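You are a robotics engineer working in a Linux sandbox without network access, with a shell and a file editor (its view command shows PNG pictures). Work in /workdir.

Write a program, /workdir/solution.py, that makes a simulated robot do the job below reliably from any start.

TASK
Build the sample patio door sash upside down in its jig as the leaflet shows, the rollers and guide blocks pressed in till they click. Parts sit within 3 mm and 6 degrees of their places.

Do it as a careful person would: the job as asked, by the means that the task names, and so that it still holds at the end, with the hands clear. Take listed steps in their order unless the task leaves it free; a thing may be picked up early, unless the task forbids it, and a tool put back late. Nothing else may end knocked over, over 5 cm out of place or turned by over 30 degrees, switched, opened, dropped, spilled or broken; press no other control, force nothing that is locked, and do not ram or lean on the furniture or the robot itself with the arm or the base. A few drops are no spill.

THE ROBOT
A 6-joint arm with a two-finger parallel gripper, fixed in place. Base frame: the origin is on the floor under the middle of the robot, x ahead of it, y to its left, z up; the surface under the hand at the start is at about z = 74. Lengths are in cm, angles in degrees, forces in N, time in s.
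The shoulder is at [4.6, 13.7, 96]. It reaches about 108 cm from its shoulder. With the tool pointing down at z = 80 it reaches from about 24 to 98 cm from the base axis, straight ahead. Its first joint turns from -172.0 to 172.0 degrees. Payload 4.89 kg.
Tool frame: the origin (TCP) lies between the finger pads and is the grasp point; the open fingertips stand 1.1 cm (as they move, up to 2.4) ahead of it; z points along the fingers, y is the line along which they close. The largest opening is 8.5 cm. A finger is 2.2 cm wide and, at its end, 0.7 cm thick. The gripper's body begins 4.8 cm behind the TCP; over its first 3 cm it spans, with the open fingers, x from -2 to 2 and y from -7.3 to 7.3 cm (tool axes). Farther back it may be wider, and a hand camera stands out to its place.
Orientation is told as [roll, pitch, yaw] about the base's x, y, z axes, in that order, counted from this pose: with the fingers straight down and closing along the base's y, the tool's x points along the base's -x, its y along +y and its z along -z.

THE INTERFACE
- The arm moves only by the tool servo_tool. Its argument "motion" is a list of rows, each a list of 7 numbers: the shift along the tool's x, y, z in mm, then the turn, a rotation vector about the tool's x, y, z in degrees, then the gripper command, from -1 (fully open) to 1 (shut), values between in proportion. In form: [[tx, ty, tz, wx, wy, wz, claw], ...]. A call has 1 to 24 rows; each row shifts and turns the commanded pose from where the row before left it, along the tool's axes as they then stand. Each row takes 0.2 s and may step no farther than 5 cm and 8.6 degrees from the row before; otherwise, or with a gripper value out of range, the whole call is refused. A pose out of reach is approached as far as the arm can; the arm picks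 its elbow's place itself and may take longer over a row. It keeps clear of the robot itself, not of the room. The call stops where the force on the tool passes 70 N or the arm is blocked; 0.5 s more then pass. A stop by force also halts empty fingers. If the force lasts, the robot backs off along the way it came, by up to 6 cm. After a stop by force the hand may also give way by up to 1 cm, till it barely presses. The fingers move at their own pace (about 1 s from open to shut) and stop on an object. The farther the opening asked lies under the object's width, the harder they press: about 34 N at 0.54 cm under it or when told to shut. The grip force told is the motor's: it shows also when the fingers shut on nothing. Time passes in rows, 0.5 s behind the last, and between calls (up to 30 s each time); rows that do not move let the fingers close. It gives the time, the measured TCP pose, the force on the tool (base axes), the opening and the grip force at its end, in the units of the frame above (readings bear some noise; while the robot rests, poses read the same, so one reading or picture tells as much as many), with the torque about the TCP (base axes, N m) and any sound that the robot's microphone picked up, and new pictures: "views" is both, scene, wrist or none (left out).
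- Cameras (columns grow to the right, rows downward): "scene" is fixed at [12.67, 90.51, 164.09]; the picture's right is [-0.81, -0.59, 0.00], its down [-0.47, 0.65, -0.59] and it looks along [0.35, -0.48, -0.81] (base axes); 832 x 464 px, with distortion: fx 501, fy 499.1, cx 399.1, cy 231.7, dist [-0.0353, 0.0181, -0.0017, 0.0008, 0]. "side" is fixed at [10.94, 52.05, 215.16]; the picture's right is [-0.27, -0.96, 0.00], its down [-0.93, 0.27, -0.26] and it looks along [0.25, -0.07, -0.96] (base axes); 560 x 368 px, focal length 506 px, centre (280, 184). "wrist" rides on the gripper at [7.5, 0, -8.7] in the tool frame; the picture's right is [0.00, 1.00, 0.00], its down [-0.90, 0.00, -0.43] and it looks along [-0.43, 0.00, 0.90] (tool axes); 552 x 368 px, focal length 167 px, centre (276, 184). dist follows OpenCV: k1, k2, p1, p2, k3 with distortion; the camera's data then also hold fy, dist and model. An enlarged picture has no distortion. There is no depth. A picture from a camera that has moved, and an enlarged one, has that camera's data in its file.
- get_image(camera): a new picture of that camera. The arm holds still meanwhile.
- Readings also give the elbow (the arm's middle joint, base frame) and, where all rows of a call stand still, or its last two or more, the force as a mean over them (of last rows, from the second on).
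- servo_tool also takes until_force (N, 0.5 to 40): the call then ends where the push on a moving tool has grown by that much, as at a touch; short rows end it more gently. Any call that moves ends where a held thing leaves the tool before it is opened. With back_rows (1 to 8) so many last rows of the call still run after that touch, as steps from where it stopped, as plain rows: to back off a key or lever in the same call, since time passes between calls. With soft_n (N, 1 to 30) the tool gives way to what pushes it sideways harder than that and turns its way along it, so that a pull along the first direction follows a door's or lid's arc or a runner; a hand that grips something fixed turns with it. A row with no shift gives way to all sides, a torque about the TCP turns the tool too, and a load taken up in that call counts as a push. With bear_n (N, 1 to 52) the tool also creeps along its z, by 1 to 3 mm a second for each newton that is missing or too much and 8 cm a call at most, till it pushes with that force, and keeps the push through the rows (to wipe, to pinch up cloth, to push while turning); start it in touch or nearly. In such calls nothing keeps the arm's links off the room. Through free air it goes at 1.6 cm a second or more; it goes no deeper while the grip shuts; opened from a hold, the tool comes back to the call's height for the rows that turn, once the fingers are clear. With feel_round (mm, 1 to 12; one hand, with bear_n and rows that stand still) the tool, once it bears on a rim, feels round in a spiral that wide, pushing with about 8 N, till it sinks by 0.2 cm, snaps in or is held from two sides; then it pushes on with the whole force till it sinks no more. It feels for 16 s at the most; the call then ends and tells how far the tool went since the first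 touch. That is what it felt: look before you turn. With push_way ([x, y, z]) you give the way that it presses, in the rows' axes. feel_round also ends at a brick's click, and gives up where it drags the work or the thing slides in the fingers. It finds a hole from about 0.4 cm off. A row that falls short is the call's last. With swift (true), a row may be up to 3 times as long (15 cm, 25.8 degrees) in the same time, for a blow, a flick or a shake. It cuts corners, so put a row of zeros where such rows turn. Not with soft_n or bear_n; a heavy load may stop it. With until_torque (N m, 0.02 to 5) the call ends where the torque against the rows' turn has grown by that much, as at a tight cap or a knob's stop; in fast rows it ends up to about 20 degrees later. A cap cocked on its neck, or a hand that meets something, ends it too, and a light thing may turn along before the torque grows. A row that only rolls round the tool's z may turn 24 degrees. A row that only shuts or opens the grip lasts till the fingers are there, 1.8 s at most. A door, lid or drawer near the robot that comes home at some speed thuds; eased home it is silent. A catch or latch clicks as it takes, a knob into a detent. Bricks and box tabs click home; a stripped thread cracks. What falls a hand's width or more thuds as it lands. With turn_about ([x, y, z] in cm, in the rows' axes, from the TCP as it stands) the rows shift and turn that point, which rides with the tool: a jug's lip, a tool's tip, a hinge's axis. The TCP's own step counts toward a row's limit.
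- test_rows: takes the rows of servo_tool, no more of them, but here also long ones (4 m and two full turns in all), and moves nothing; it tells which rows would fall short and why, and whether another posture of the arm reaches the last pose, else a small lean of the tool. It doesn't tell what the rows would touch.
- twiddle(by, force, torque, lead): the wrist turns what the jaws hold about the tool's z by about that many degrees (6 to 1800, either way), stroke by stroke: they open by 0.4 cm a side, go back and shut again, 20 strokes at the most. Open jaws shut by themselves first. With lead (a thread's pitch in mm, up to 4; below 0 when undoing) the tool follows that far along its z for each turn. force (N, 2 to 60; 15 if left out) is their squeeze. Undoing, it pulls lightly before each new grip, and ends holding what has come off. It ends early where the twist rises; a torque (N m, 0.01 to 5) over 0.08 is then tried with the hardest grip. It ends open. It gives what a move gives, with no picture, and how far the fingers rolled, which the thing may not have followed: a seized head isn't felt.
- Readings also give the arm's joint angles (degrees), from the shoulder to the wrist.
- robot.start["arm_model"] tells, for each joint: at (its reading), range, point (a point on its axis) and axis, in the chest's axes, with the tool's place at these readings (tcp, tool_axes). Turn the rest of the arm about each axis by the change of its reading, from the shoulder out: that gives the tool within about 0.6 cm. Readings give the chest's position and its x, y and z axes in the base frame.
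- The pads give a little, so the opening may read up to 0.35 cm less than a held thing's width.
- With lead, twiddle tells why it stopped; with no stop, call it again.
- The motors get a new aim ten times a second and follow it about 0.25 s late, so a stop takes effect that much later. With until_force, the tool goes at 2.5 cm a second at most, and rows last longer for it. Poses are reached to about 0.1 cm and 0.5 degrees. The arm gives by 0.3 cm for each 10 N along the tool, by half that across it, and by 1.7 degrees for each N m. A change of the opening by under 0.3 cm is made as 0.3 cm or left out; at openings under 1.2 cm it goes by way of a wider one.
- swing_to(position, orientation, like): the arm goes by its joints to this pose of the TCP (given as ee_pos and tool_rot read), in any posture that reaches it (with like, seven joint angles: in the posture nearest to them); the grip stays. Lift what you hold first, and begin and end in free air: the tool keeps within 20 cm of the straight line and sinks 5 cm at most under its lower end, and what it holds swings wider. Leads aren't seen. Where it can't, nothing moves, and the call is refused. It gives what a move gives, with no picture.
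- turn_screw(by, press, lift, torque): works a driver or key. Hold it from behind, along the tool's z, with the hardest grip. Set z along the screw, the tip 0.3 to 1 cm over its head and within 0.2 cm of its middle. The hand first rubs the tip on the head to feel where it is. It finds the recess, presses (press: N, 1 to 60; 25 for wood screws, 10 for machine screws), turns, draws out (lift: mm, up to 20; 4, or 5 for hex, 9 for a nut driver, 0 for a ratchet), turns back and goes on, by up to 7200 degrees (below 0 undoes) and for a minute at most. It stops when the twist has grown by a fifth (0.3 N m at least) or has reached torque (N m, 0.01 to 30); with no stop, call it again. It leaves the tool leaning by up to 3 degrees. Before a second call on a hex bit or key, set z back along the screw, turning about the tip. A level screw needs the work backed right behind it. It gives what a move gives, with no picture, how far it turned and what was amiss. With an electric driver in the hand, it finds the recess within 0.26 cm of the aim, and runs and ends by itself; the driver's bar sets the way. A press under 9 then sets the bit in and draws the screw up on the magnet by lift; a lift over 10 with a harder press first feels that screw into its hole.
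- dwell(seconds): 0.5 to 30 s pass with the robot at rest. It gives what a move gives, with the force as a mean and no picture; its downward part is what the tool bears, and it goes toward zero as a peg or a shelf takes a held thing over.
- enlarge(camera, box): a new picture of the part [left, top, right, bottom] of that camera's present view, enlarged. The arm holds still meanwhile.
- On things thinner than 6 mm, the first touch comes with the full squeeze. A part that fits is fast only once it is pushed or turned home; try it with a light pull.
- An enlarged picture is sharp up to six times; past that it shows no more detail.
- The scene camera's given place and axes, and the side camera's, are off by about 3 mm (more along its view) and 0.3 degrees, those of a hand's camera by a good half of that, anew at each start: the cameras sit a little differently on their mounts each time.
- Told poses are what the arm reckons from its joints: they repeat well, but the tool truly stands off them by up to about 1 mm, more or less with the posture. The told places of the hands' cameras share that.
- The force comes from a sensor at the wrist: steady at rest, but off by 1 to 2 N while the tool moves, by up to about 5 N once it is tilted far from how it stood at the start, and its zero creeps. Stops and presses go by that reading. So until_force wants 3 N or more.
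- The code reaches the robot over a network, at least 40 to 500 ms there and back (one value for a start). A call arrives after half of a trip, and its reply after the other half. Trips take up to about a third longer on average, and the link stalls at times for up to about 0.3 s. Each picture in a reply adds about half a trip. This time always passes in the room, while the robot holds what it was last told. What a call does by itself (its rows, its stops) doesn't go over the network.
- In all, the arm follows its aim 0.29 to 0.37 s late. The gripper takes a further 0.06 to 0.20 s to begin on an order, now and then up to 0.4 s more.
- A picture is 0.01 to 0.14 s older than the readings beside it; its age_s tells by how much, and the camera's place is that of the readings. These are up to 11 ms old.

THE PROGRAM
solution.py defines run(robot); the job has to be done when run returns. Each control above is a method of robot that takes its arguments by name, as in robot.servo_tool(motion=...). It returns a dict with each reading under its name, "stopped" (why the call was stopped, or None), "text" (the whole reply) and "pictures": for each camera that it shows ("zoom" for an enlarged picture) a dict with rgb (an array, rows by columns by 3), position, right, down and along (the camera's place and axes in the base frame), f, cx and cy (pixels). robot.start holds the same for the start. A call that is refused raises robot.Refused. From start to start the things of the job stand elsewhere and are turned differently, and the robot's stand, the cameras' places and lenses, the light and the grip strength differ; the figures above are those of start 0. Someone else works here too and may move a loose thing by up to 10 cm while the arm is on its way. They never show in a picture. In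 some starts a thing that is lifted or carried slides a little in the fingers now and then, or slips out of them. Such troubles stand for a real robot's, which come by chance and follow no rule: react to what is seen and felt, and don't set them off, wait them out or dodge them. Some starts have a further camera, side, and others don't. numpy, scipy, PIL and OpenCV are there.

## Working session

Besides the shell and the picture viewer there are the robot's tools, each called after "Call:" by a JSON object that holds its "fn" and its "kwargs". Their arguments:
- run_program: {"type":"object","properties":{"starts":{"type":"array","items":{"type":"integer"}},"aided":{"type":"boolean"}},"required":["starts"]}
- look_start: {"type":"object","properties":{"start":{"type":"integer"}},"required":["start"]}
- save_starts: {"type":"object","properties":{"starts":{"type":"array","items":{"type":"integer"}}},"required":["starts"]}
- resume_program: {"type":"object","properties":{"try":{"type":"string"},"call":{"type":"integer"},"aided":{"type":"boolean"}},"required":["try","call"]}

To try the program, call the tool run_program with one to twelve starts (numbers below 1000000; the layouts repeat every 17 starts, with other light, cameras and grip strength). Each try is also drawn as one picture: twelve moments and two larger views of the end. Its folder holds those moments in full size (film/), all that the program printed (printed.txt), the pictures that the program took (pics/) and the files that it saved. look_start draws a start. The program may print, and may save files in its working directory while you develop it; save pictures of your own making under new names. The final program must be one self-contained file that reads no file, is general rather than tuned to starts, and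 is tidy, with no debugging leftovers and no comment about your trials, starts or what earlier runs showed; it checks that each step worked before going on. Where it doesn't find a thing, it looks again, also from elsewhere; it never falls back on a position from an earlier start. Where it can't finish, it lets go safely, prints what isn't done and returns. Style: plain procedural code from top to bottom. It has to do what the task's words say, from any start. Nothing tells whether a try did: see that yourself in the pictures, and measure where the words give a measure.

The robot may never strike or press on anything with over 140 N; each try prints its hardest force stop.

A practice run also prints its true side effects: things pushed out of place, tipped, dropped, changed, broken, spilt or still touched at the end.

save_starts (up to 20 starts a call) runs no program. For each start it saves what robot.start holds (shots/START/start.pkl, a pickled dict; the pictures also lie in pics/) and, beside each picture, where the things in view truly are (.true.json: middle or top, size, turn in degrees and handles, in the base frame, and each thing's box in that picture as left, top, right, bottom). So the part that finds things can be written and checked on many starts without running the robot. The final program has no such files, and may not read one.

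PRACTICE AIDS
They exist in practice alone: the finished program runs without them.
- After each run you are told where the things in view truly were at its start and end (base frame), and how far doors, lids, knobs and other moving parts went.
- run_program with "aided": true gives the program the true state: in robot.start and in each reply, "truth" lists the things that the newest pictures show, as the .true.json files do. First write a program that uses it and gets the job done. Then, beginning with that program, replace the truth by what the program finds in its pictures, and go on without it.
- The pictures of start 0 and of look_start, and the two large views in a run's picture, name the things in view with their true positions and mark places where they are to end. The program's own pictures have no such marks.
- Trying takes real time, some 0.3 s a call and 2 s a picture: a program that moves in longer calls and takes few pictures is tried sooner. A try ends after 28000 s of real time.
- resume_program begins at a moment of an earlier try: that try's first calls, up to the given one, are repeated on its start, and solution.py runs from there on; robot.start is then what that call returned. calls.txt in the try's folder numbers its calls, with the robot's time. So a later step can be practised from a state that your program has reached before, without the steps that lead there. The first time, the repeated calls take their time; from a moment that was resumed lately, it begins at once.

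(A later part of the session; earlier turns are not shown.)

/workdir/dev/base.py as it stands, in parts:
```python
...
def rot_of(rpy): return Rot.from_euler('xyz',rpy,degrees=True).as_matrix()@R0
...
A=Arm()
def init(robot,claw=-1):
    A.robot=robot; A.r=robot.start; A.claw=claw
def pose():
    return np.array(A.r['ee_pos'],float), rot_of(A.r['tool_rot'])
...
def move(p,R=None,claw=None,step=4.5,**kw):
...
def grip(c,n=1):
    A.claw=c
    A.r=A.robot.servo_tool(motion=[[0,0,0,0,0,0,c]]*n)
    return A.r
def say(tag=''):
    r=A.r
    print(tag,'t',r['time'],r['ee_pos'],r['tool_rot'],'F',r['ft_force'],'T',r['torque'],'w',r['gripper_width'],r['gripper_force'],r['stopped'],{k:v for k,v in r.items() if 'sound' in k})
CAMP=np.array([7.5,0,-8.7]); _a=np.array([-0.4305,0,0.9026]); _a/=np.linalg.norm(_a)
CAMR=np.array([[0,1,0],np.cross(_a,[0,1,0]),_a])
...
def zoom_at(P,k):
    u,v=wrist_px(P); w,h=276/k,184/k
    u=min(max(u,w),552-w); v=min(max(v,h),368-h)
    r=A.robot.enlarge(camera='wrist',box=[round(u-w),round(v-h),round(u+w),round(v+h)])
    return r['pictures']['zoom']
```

View /workdir/pics/a.png

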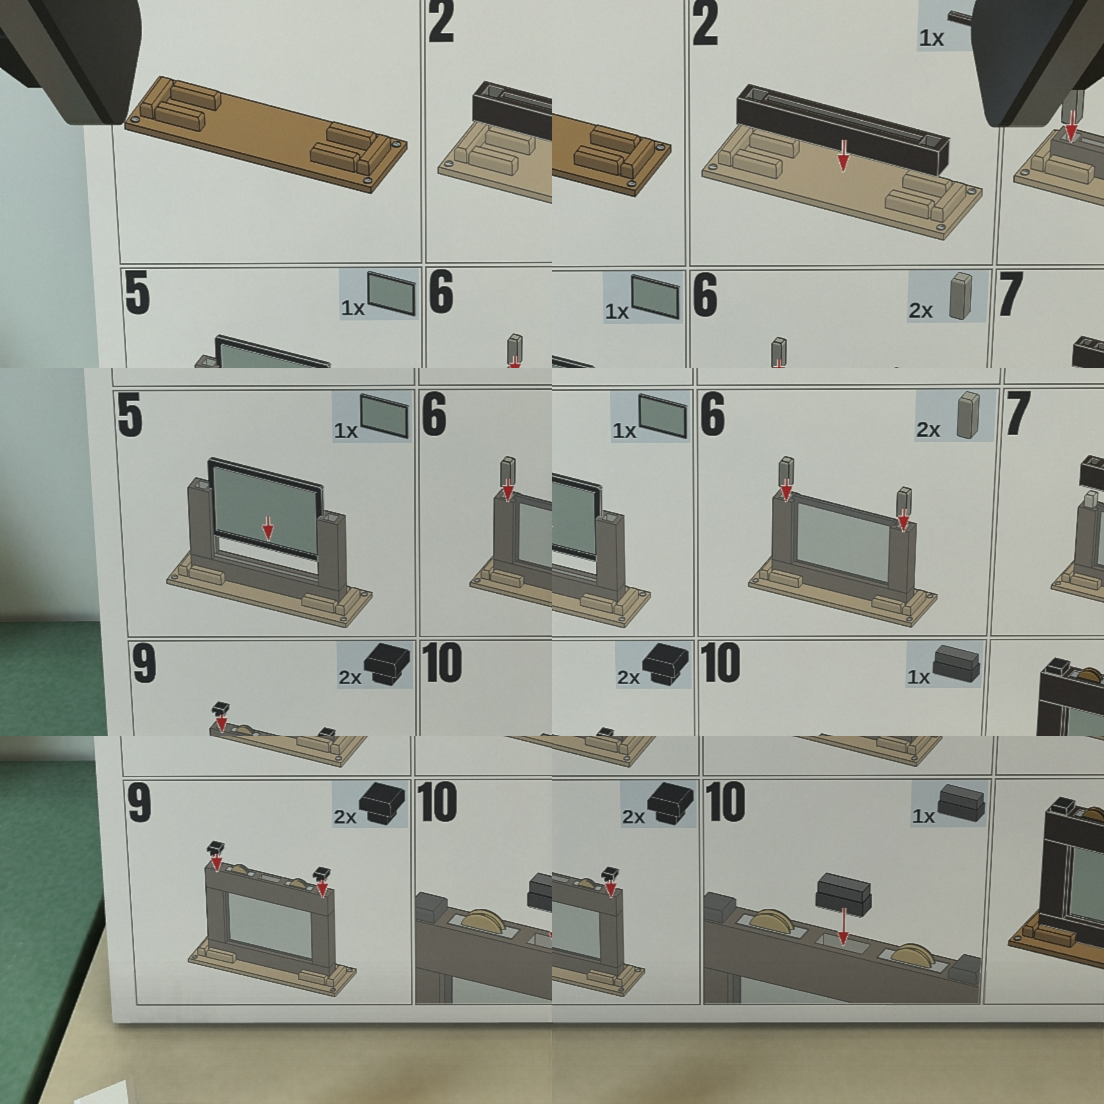

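View /workdir/pics/b.png

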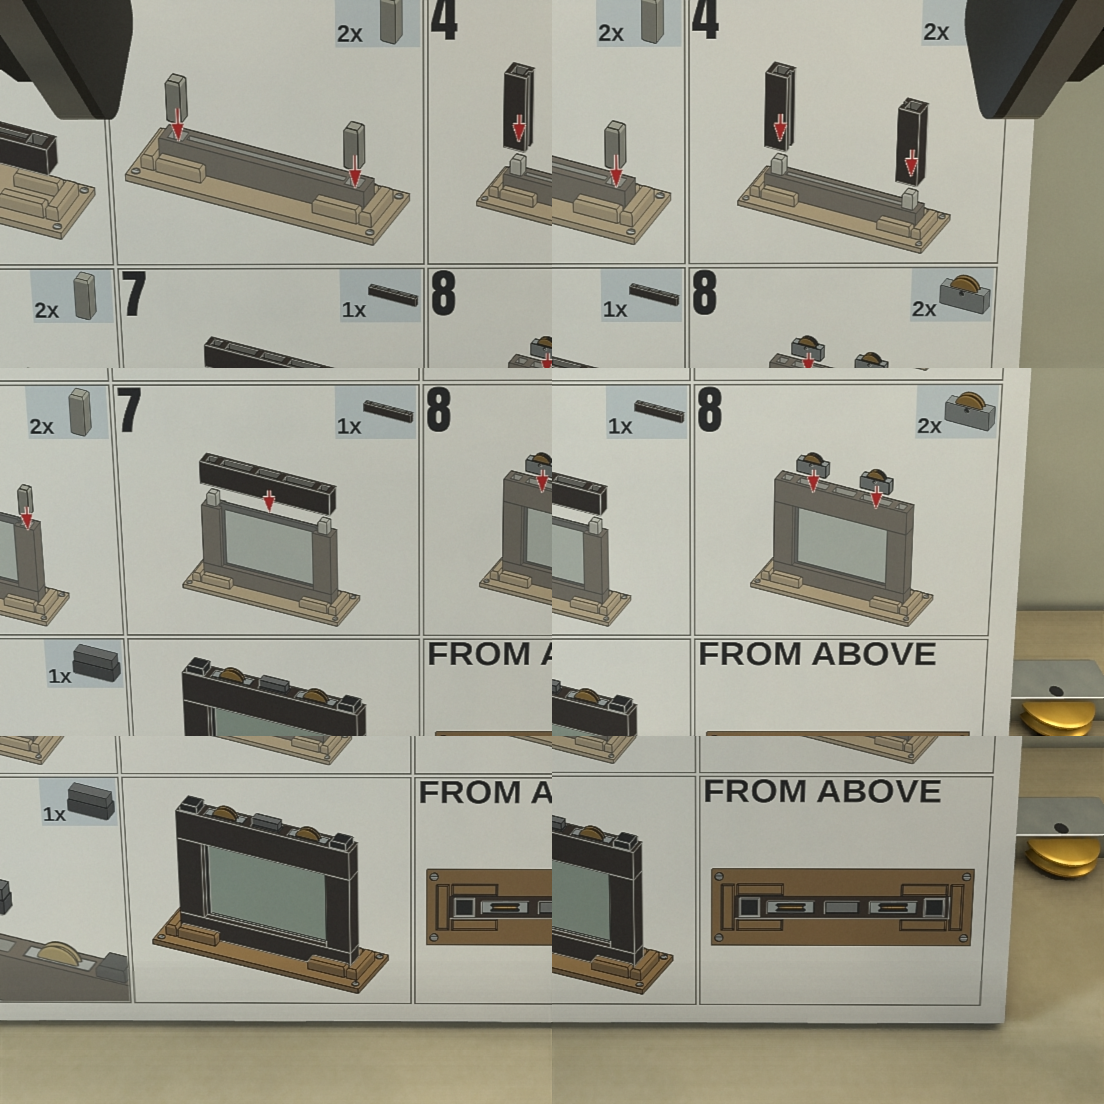

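View /workdir/pics/c.png

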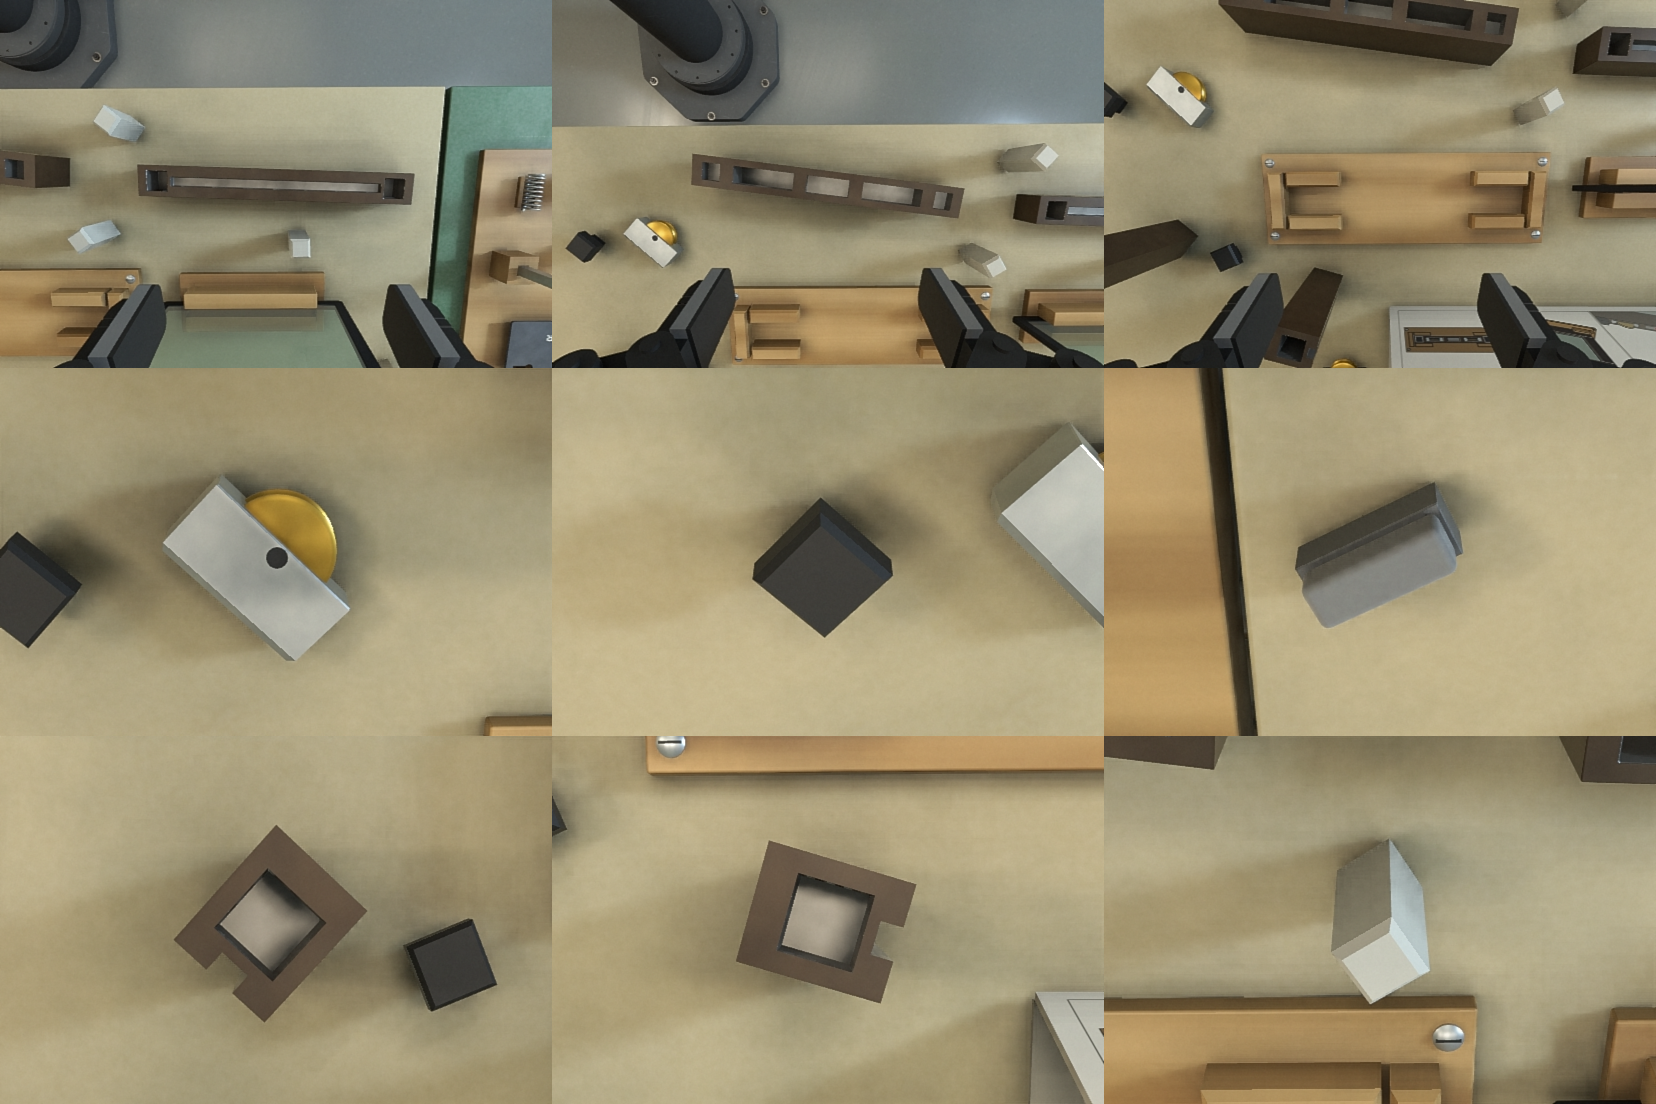

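```bash
cd /workdir
cat dev/base.py > solution.py; cat >> solution.py <<'EOF'
def run(robot):
    init(robot)
    def look(P,h,yaw,pitch,k,up=0.3):
        R=rot_of([0,pitch,yaw])
        d=CAMR[2]*0.95-CAMR[1]*up; d/=np.linalg.norm(d)
        c=np.array(P)-R@d*h
        p=c-R@CAMP
        q,_=pose()
        move([q[0],q[1],max(q[2],97)]);move([p[0],p[1],max(p[2],97)],R); move(p,R); say(); zoom_at(P,k)
    # jig
    for P in ([57.3,29.5,76],[57.3,50,76]):
        look(P,25,0,8,3.5)
        look(P,25,0,-30,3.5)
    look([57.3,29.5,76],28,-90,-25,4)
    # head rail ends
    look([46.3,79,77.2],22,0,8,6)
    look([45.7,60.4,77.2],22,0,8,6)
    look([45.7,60.4,77.2],22,90,-15,6)
    # roller rail
    for s in (-8.5,-3,3,8.5):
        look([43.3+0.12*s,39.2+s,78.4],20,0,8,4.5)
    look([43.3-0.12*8,39.2-8,78.4],22,90,-15,5)
    look([49.2,15.1,75],25,0,-45,6)
    look([43.3,3.6,75],25,25,-45,6)
    look([48.5,21.9,75],25,-45,-45,6)
    look([50.3,53.8,76.5],30,30,-40,6)
    look([57.2,67.4,81],30,0,-30,2.2)
    look([57.2,67.4,81],30,90,0,2.2)
    move([50,45,100],rot_of([0,0,50]))
    for c in (-1,0,0.5,1):
        grip(c); say(); print(A.r['text'])
        robot.enlarge(camera='wrist',box=[184,170,368,293])
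        p=robot.start['pictures']['scene']; q=np.array(A.r['ee_pos'])+[0,0,8]-p['position']
        u=p['cx']+p['f']*(q@p['right'])/(q@p['along']); v=p['cy']+p['f']*(q@p['down'])/(q@p['along'])
        robot.enlarge(camera='scene',box=[int(u-140),int(v-78),int(u+140),int(v+78)])
EOF
```

```text
(no output)
```

Call:
{"fn": "run_program", "kwargs": {"starts": [0], "aided": true}}

```text
start 0: the program ran to its end; ended at 117 s after 89 calls; force stops 0; side effects: none; picture: runs/005_start0/film.png
truly, at the start (base frame, cm): head rail middle [46.0, 69.7, 75.6], turned -92.0 degrees; corner peg middle [51.1, 71.7, 76.5], turned 2.0 degrees; corner peg middle [50.3, 53.8, 76.5], turned 32.0 degrees; corner peg middle [41.0, 56.9, 76.5], turned -129.0 degrees; corner peg middle [64.7, 80.7, 76.5], turned 114.0 degrees; sash stile middle [62.5, 19.0, 80.0], turned -43.0 degrees; sash stile middle [67.4, 34.1, 80.0], turned 73.0 degrees; acrylic pane middle [57.2, 67.4, 81.5], turned -90.0 degrees; roller rail middle [43.3, 39.2, 76.2], turned -97.0 degrees; dust seal middle [43.3, 3.6, 75.2], turned -63.0 degrees; sash roller middle [48.5, 21.9, 74.7], turned -135.0 degrees; guide block middle [64.1, 24.6, 75.1], turned 112.0 degrees; sash roller middle [78.2, 35.8, 74.7], turned -90.0 degrees; guide block middle [49.2, 15.1, 75.1], turned 136.0 degrees; oil bottle middle [67.0, -4.3, 78.9], turned -90.0 degrees; track brush middle [63.7, -10.3, 78.3], turned -90.0 degrees
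truly, at the end (base frame, cm): head rail middle [46.0, 69.7, 75.6], turned -92.0 degrees; corner peg middle [51.1, 71.7, 76.5], turned 2.0 degrees; corner peg middle [50.3, 53.8, 76.5], turned 32.0 degrees; corner peg middle [41.0, 56.9, 76.5], turned -129.0 degrees; corner peg middle [64.7, 80.7, 76.5], turned 114.0 degrees; sash stile middle [62.5, 19.0, 80.0], turned -43.0 degrees; sash stile middle [67.4, 34.1, 80.0], turned 73.0 degrees; acrylic pane middle [57.2, 67.4, 81.5], turned -90.0 degrees; roller rail middle [43.3, 39.2, 76.2], turned -97.0 degrees; dust seal middle [43.3, 3.6, 75.2], turned -63.0 degrees; sash roller middle [48.5, 21.9, 74.7], turned -135.0 degrees; guide block middle [64.1, 24.6, 75.1], turned 112.0 degrees; sash roller middle [78.2, 35.8, 74.7], turned -90.0 degrees; guide block middle [49.2, 15.1, 75.1], turned 136.0 degrees; leaflet middle [76.4, 61.9, 88.7], turned -90.0 degrees; pane holder middle [57.4, 67.4, 75.5], turned -90.0 degrees
8.33, 94.68] [0.5, -40.3, 29.6] F [0.5, -0.4, -0.6] T [0.09, -0.02, 0.06] w 8.52 0.1 None {}
 t 98.0 [49.65, 67.44, 100.89] [0.5, -30.1, 0.0] F [0.2, -0.1, -0.4] T [0.02, -0.03, -0.01] w 8.52 0.0 None {}
 t 104.3 [57.1, 70.54, 101.92] [-0.1, -0.3, 90.1] F [-0.1, -0.2, 0.5] T [0.02, -0.02, 0.01] w 8.52 0.1 None {}
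 t 108.5 [49.93, 44.99, 100.03] [-0.2, 0.0, 50.0] F [0.0, 0.2, 0.4] T [-0.02, 0.0, 0.0] w 8.52 0.0 None {}
time: 108.5
ee_pos: [49.93, 44.99, 100.03]
tool_rot: [-0.2, 0.0, 50.0]
ft_force: [0.0, 0.2, 0.4]
mean force: [-0.03, 0.05, 0.37]
torque: [-0.02, 0.0, 0.0]
gripper_width: 8.52
gripper_force: 0.0
joint angles: [33.5, 19.3, 0.0, 88.3, 107.7, 90.2, -16.5]
elbow: [17.31, 8.3, 136.09]
joints allow a turn about the tool's z of: [190.0, -150.0]
chest position: [-0.01, 0.01, 96.0]
chest axes: [[1.0, 0.0, 0.0], [0.0, 1.0, 0.0], [0.0, 0.0, 1.0]]
 t 111.2 [49.93, 44.99, 100.04] [-0.2, 0.0, 50.0] F [0.0, 0.3, 0.6] T [-0.03, 0.0, 0.0] w 4.28 0.0 None {}
time: 111.2
ee_pos: [49.93, 44.99, 100.04]
tool_rot: [-0.2, 0.0, 50.0]
ft_force: [0.0, 0.3, 0.6]
mean force: [0.0, 0.04, 0.39]
torque: [-0.03, 0.0, 0.0]
gripper_width: 4.28
gripper_force: 0.0
joint angles: [33.5, 19.3, 0.0, 88.3, 107.7, 90.2, -16.5]
elbow: [17.31, 8.3, 136.09]
joints allow a turn about the tool's z of: [190.0, -150.0]
chest position: [-0.01, 0.01, 96.0]
chest axes: [[1.0, 0.0, 0.0], [0.0, 1.0, 0.0], [0.0, 0.0, 1.0]]
 t 113.7 [49.93, 44.99, 100.04] [-0.2, 0.0, 50.0] F [0.0, 0.2, 0.5] T [-0.01, 0.02, 0.0] w 2.08 0.1 None {}
time: 113.7
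ee_pos: [49.93, 44.99, 100.04]
tool_rot: [-0.2, 0.0, 50.0]
ft_force: [0.0, 0.2, 0.5]
mean force: [-0.05, 0.01, 0.39]
torque: [-0.01, 0.02, 0.0]
gripper_width: 2.08
gripper_force: 0.1
joint angles: [33.5, 19.3, 0.0, 88.3, 107.7, 90.2, -16.5]
elbow: [17.31, 8.3, 136.09]
joints allow a turn about the tool's z of: [190.0, -150.0]
chest position: [-0.01, 0.01, 96.0]
chest axes: [[1.0, 0.0, 0.0], [0.0, 1.0, 0.0], [0.0, 0.0, 1.0]]
 t 116.2 [49.93, 44.99, 100.04] [-0.2, 0.0, 50.0] F [0.0, -0.1, 0.3] T [0.02, 0.01, 0.0] w 0.0 27.2 None {}
time: 116.2
ee_pos: [49.93, 44.99, 100.04]
tool_rot: [-0.2, 0.0, 50.0]
ft_force: [0.0, -0.1, 0.3]
mean force: [-0.03, 0.0, 0.37]
torque: [0.02, 0.01, 0.0]
gripper_width: 0.0
gripper_force: 27.2
joint angles: [33.5, 19.3, 0.0, 88.3, 107.7, 90.2, -16.5]
elbow: [17.31, 8.3, 136.09]
joints allow a turn about the tool's z of: [190.0, -150.0]
chest position: [-0.01, 0.01, 96.0]
chest axes: [[1.0, 0.0, 0.0], [0.0, 1.0, 0.0], [0.0, 0.0, 1.0]]
```

```bash
cd /workdir; cat > dev/mont.py <<'EOF'
import cv2,numpy as np,sys
def mont(ims,out,cols=3,w=552,h=368):
    T=[]
    for i in ims:
        if isinstance(i,str): i=cv2.imread(i)
        s=min(w/i.shape[1],h/i.shape[0])
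        if abs(s-1)>1e-6: i=cv2.resize(i,None,fx=s,fy=s,interpolation=cv2.INTER_AREA if s<1 else cv2.INTER_CUBIC)
        c=np.zeros((h,w,3),np.uint8); c[:min(h,i.shape[0]),:min(w,i.shape[1])]=i[:h,:w]; T.append(c)
    while len(T)%cols: T.append(T[0]*0)
    cv2.imwrite(out,np.vstack([np.hstack(T[k:k+cols]) for k in range(0,len(T),cols)]))
if __name__=='__main__':
    mont(sys.argv[3:],sys.argv[1],int(sys.argv[2]))
EOF
f=(runs/005_start0/pics/*zoom.png); echo ${#f[@]}; python3 dev/mont.py pics/a.png 3 ${f[@]:0:9}; python3 dev/mont.py pics/b.png 3 ${f[@]:9:9};  python3 dev/mont.py pics/c.png 3 ${f[@]:18:9}
```

```text
27
```

View /workdir/pics/a.png

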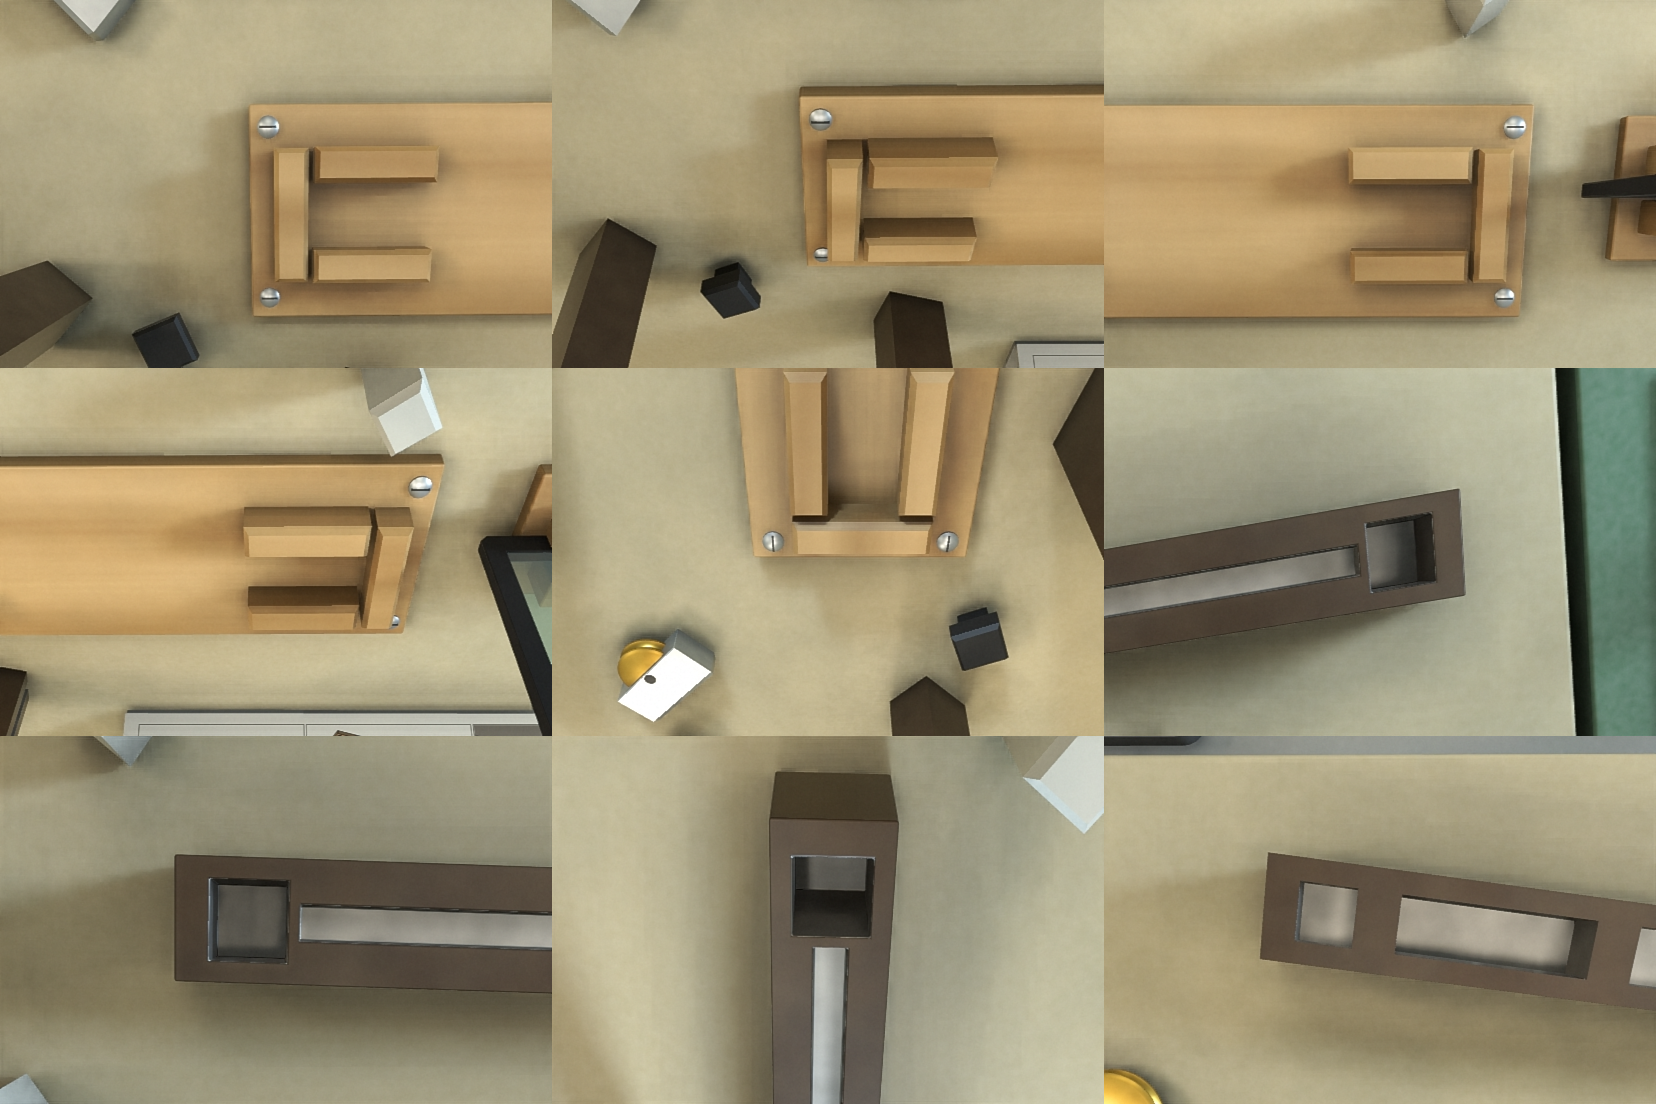

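View /workdir/pics/b.png

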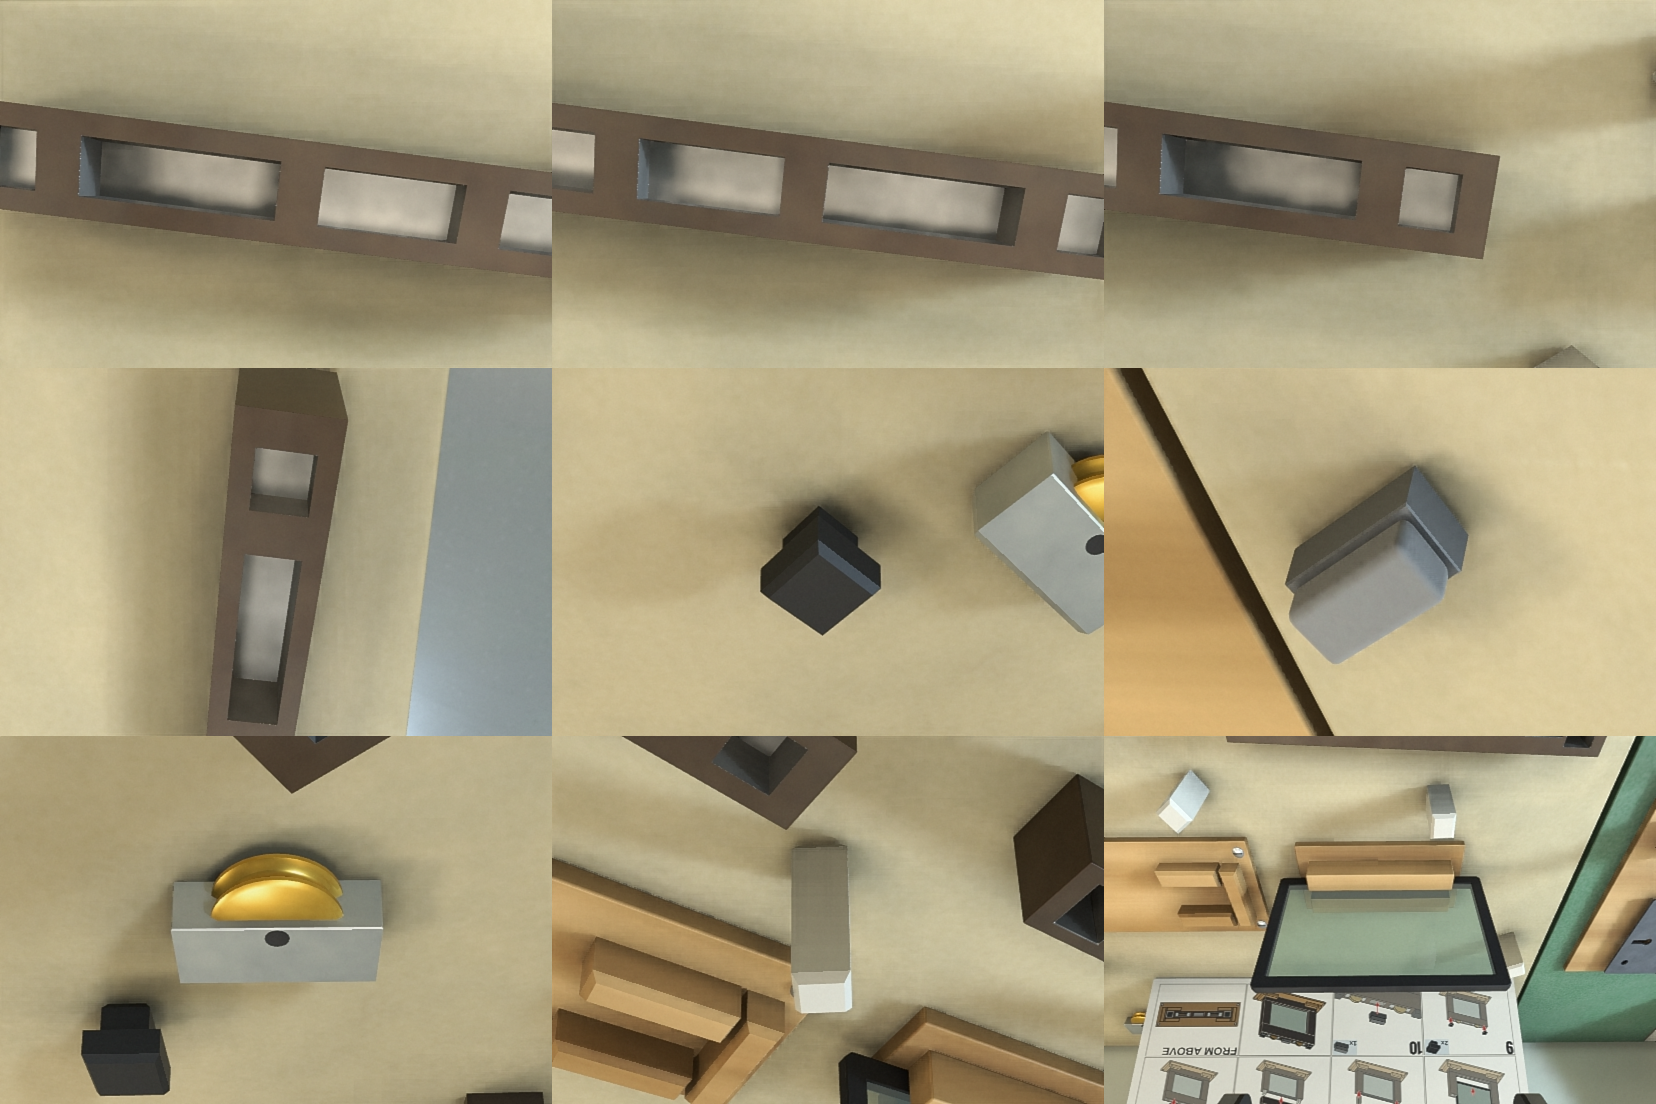

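View /workdir/pics/c.png

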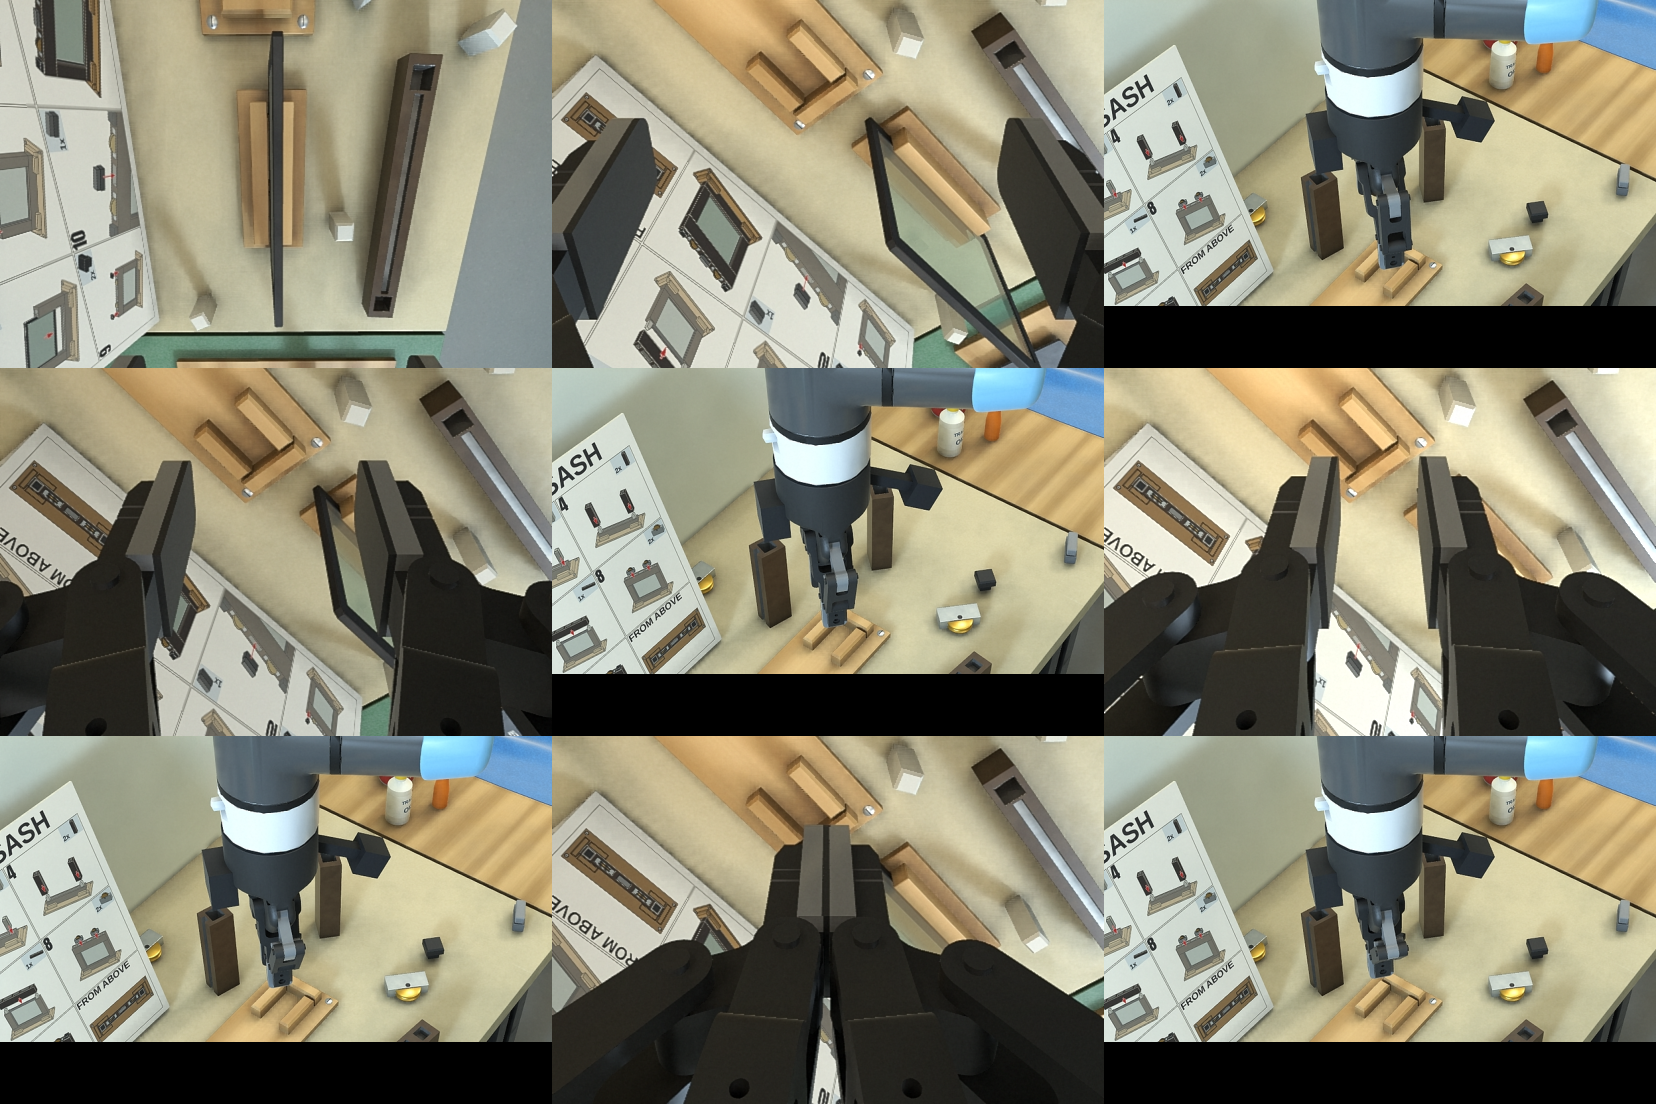

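```bash
cd /workdir; cat > /tmp/t.py <<'EOF'
import sys; sys.path.insert(0,'dev')
from base import *
for i in range(17):
    s=pickle.load(open(f'shots/{i}/start.pkl','rb'))
    w=s['pictures']['wrist']; R=rot_of(s['tool_rot']); p=np.array(s['ee_pos'])
    m=s['arm_model']; R2=np.array(m['tool_axes']).T
    print(i,np.round(R.T@(w['position']-p),3),np.round(R.T@w['along'],4),np.round(R.T@w['right'],4), np.round(s['pictures']['side']['position']), s['pictures']['side']['f'], s['gripper_width'])
EOF
python3 /tmp/t.py; python3 dev/mont.py pics/a.png 3 shots/{1,2,4,6,9,12,13,15,16}/pics/000_wrist.png
```

```text
0 [ 7.455  0.029 -8.743] [-0.4307  0.0021  0.9025] [ 6.0e-04  1.0e+00 -2.1e-03] [ 11.  52. 215.] 505.5 8.52
1 [ 7.5   -0.027 -8.74 ] [-0.4304 -0.0016  0.9027] [-2.0e-04  1.0e+00  1.6e-03] [ 56.  34. 184.] 314.6 8.52
2 [ 7.465  0.08  -8.747] [-4.316e-01  9.000e-04  9.020e-01] [ 2.e-04  1.e+00 -9.e-04] [ 66.  61. 178.] 337.9 8.52
3 [ 7.45  0.08 -8.76] [-0.4298 -0.0013  0.903 ] [-5.0e-04  1.0e+00  1.1e-03] [ 42.  35. 178.] 408.2 8.53
4 [ 7.53  0.07 -8.77] [-4.308e-01  9.000e-04  9.025e-01] [-5.0e-04  1.0e+00 -1.2e-03] [ 71.  31. 177.] 352.2 8.51
5 [ 7.48  0.07 -8.76] [-0.431   0.      0.9023] [3.e-04 1.e+00 1.e-04] [ 22.  44. 176.] 505.5 8.51
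6 [ 7.47 -0.09 -8.74] [-4.294e-01  2.000e-04  9.031e-01] [4.e-04 1.e+00 0.e+00] [ 26.  44. 184.] 505.5 8.51
7 [ 7.55   0.045 -8.74 ] [-4.302e-01 -2.000e-04  9.028e-01] [-4.e-04  1.e+00  1.e-04] [ 24.  41. 179.] 473.4 8.53
8 [ 7.55   0.013 -8.76 ] [-0.4306  0.0015  0.9025] [ 8.0e-04  1.0e+00 -1.4e-03] [ 29.  28. 181.] 505.5 8.5
9 [ 7.59  -0.015 -8.74 ] [-0.4312  0.0016  0.9022] [ 4.0e-04  1.0e+00 -1.5e-03] [ 12.  57. 211.] 495.7 8.53
10 [ 7.495  0.084 -8.787] [-4.316e-01 -7.000e-04  9.021e-01] [-5.e-04  1.e+00  5.e-04] [ 62.  44. 185.] 368.9 8.52
11 [ 7.61e+00  1.00e-03 -8.74e+00] [-0.4301 -0.0015  0.9028] [2.0e-04 1.0e+00 1.7e-03] [ 18.  68. 207.] 470.9 8.53
12 [ 7.51   0.083 -8.76 ] [-0.4305  0.      0.9026] [-1.e-03  1.e+00 -5.e-04] [ 52.  32. 181.] 383.0 8.53
13 [ 7.41  -0.015 -8.75 ] [-4.300e-01  5.000e-04  9.028e-01] [1.4e-03 1.0e+00 2.0e-04] [ 37.  49. 178.] 481.9 8.52
14 [ 7.44  -0.037 -8.74 ] [-0.4275 -0.0012  0.904 ] [-3.2e-03  1.0e+00 -1.0e-04] [ 74.  37. 180.] 414.2 8.51
15 [ 7.5    0.055 -8.77 ] [-4.313e-01 -9.000e-04  9.022e-01] [-2.e-03  1.e+00  2.e-04] [ 44.  34. 181.] 471.1 8.5
16 [ 7.44  0.04 -8.74] [-0.4316 -0.0014  0.9021] [-0.001   1.      0.0012] [ 47.  28. 218.] 505.5 8.51
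```

View /workdir/pics/a.png

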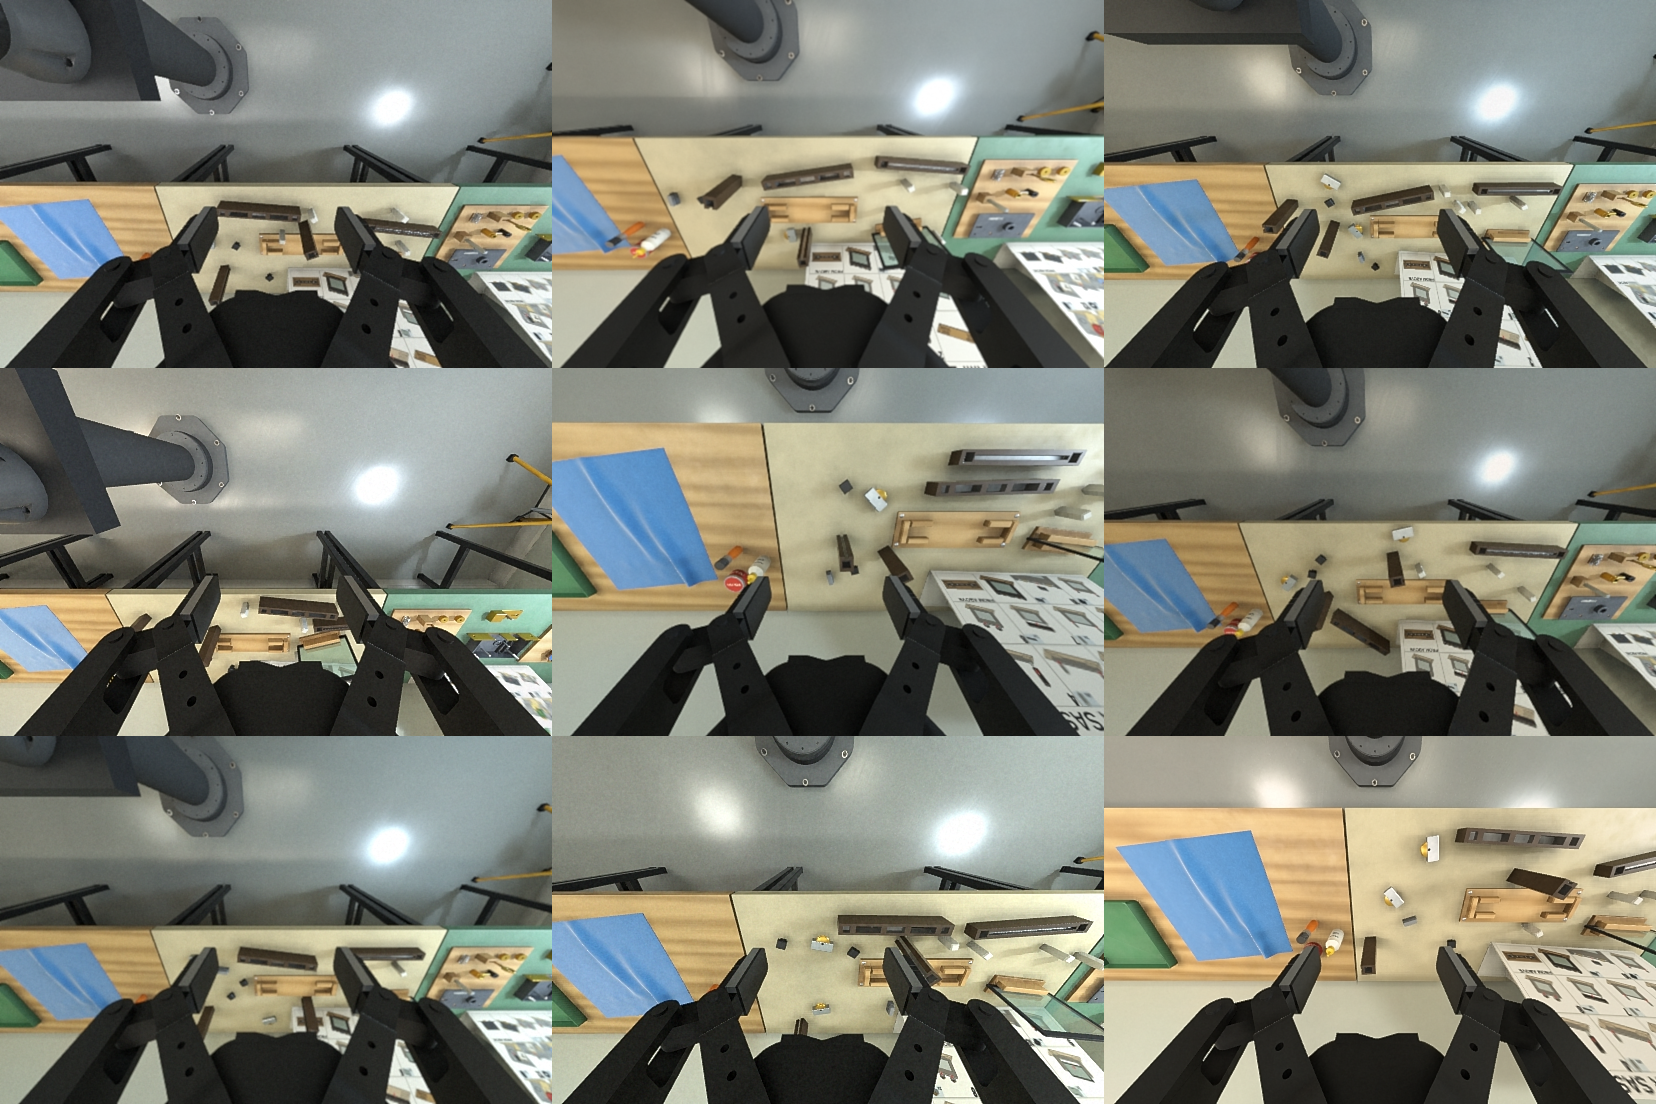

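```bash
cd /workdir; cat > /tmp/t.py <<'EOF'
import sys,re,glob,json; sys.path.insert(0,'dev')
from base import *
L=[l for l in open('runs/005_start0/printed.txt') if l.startswith(' t ')]
F=sorted(glob.glob('runs/005_start0/pics/*zoom.json'))
for l,f in list(zip(L,F))[:20]:
    a=re.findall(r'\[[^\]]*\]',l); p=np.array(eval(a[0])); R=rot_of(eval(a[1]))
    w=json.load(open(f))
    print(p,a[1],np.round(R.T@(w['position']-p),3),np.round(R.T@w['along'],4),np.round(R.T@w['right'],4))
EOF
python3 /tmp/t.py
```

```text
[63.51 29.51 91.35] [0.1, 8.0, 0.0] [ 7.43  -0.015 -8.751] [-0.43    0.0021  0.9027] [ 8.e-04  1.e+00 -2.e-03]
[52.77 29.53 91.91] [-0.1, -29.8, 0.0] [ 7.462 -0.015 -8.722] [-0.4299  0.0011  0.9028] [-2.0e-04  1.0e+00 -1.4e-03]
[63.48 50.01 91.29] [0.1, 8.1, 0.3] [ 7.423e+00 -3.000e-03 -8.792e+00] [-0.4306  0.0021  0.9025] [ 2.0e-04  1.0e+00 -2.2e-03]
[52.77 49.93 91.94] [-0.1, -30.0, 0.0] [ 7.448  0.025 -8.7  ] [-4.290e-01  6.000e-04  9.033e-01] [-1.e-04  1.e+00 -7.e-04]
[57.3  34.26 94.74] [-0.3, -25.3, -89.6] [ 7.471  0.087 -8.786] [-4.280e-01 -3.000e-04  9.037e-01] [1.e-04 1.e+00 3.e-04]
[52.87 73.43 95.97] [-2.5, 4.5, -10.8] [ 7.427  0.047 -8.745] [-0.4304  0.0011  0.9026] [ 1.0e-04  1.0e+00 -1.1e-03]
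[51.88 60.49 89.59] [0.1, 8.3, 0.1] [ 7.413 -0.034 -8.762] [-0.4307  0.002   0.9025] [ 5.0e-04  1.0e+00 -1.9e-03]
[45.67 61.33 91.05] [0.2, -14.9, 89.7] [ 7.47  -0.109 -8.714] [-4.308e-01 -1.000e-04  9.025e-01] [5.e-04 1.e+00 2.e-04]
[48.53 30.69 88.75] [-0.1, 8.0, 0.2] [ 7.442e+00 -4.000e-03 -8.760e+00] [-0.4317  0.0024  0.902 ] [ 6.0e-04  1.0e+00 -2.4e-03]
[49.22 36.13 88.76] [-0.1, 8.2, -0.1] [ 7.475 -0.026 -8.753] [-0.4305  0.0017  0.9026] [-0.      1.     -0.0019]
[49.94 42.23 88.79] [0.0, 7.9, -0.1] [ 7.482  0.009 -8.735] [-4.312e-01  9.000e-04  9.022e-01] [ 4.e-04  1.e+00 -9.e-04]
[50.56 47.7  88.77] [-0.2, 8.0, 0.3] [ 7.389 -0.019 -8.817] [-0.4295  0.002   0.9031] [-2.0e-04  1.0e+00 -2.4e-03]
[42.31 32.09 92.22] [0.0, -15.0, 90.1] [ 7.49  -0.093 -8.674] [-4.314e-01 -7.000e-04  9.022e-01] [-2.e-04  1.e+00  7.e-04]
[40.67 15.08 95.34] [0.2, -44.8, -0.3] [ 7.434  0.011 -8.664] [-4.298e-01  2.000e-04  9.029e-01] [-1.3e-03  1.0e+00 -9.0e-04]
[40.27 14.04 97.02] [-0.4, -45.1, 2.1] [ 7.42   0.017 -8.693] [-4.295e-01  6.000e-04  9.031e-01] [-9.0e-04  1.0e+00 -1.1e-03]
[42.54 27.94 89.2 ] [0.1, -45.1, -45.0] [ 7.426  0.036 -8.741] [-0.4274  0.0033  0.9041] [-5.0e-04  1.0e+00 -3.9e-03]
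[40.87 48.33 94.68] [0.5, -40.3, 29.6] [ 7.449 -0.059 -8.691] [-0.431   0.0015  0.9024] [-0.      1.     -0.0018]
[ 49.65  67.44 100.89] [0.5, -30.1, 0.0] [ 7.432  0.016 -8.735] [-4.294e-01 -9.000e-04  9.031e-01] [-8.e-04  1.e+00  6.e-04]
[ 57.1   70.54 101.92] [-0.1, -0.3, 90.1] [ 7.494 -0.062 -8.729] [-0.4311  0.      0.9023] [4.e-04 1.e+00 3.e-04]
[ 49.93  44.99 100.03] [-0.2, 0.0, 50.0] [ 7.454 -0.046 -8.74 ] [-4.316e-01  6.000e-04  9.021e-01] [ 4.e-04  1.e+00 -5.e-04]
```

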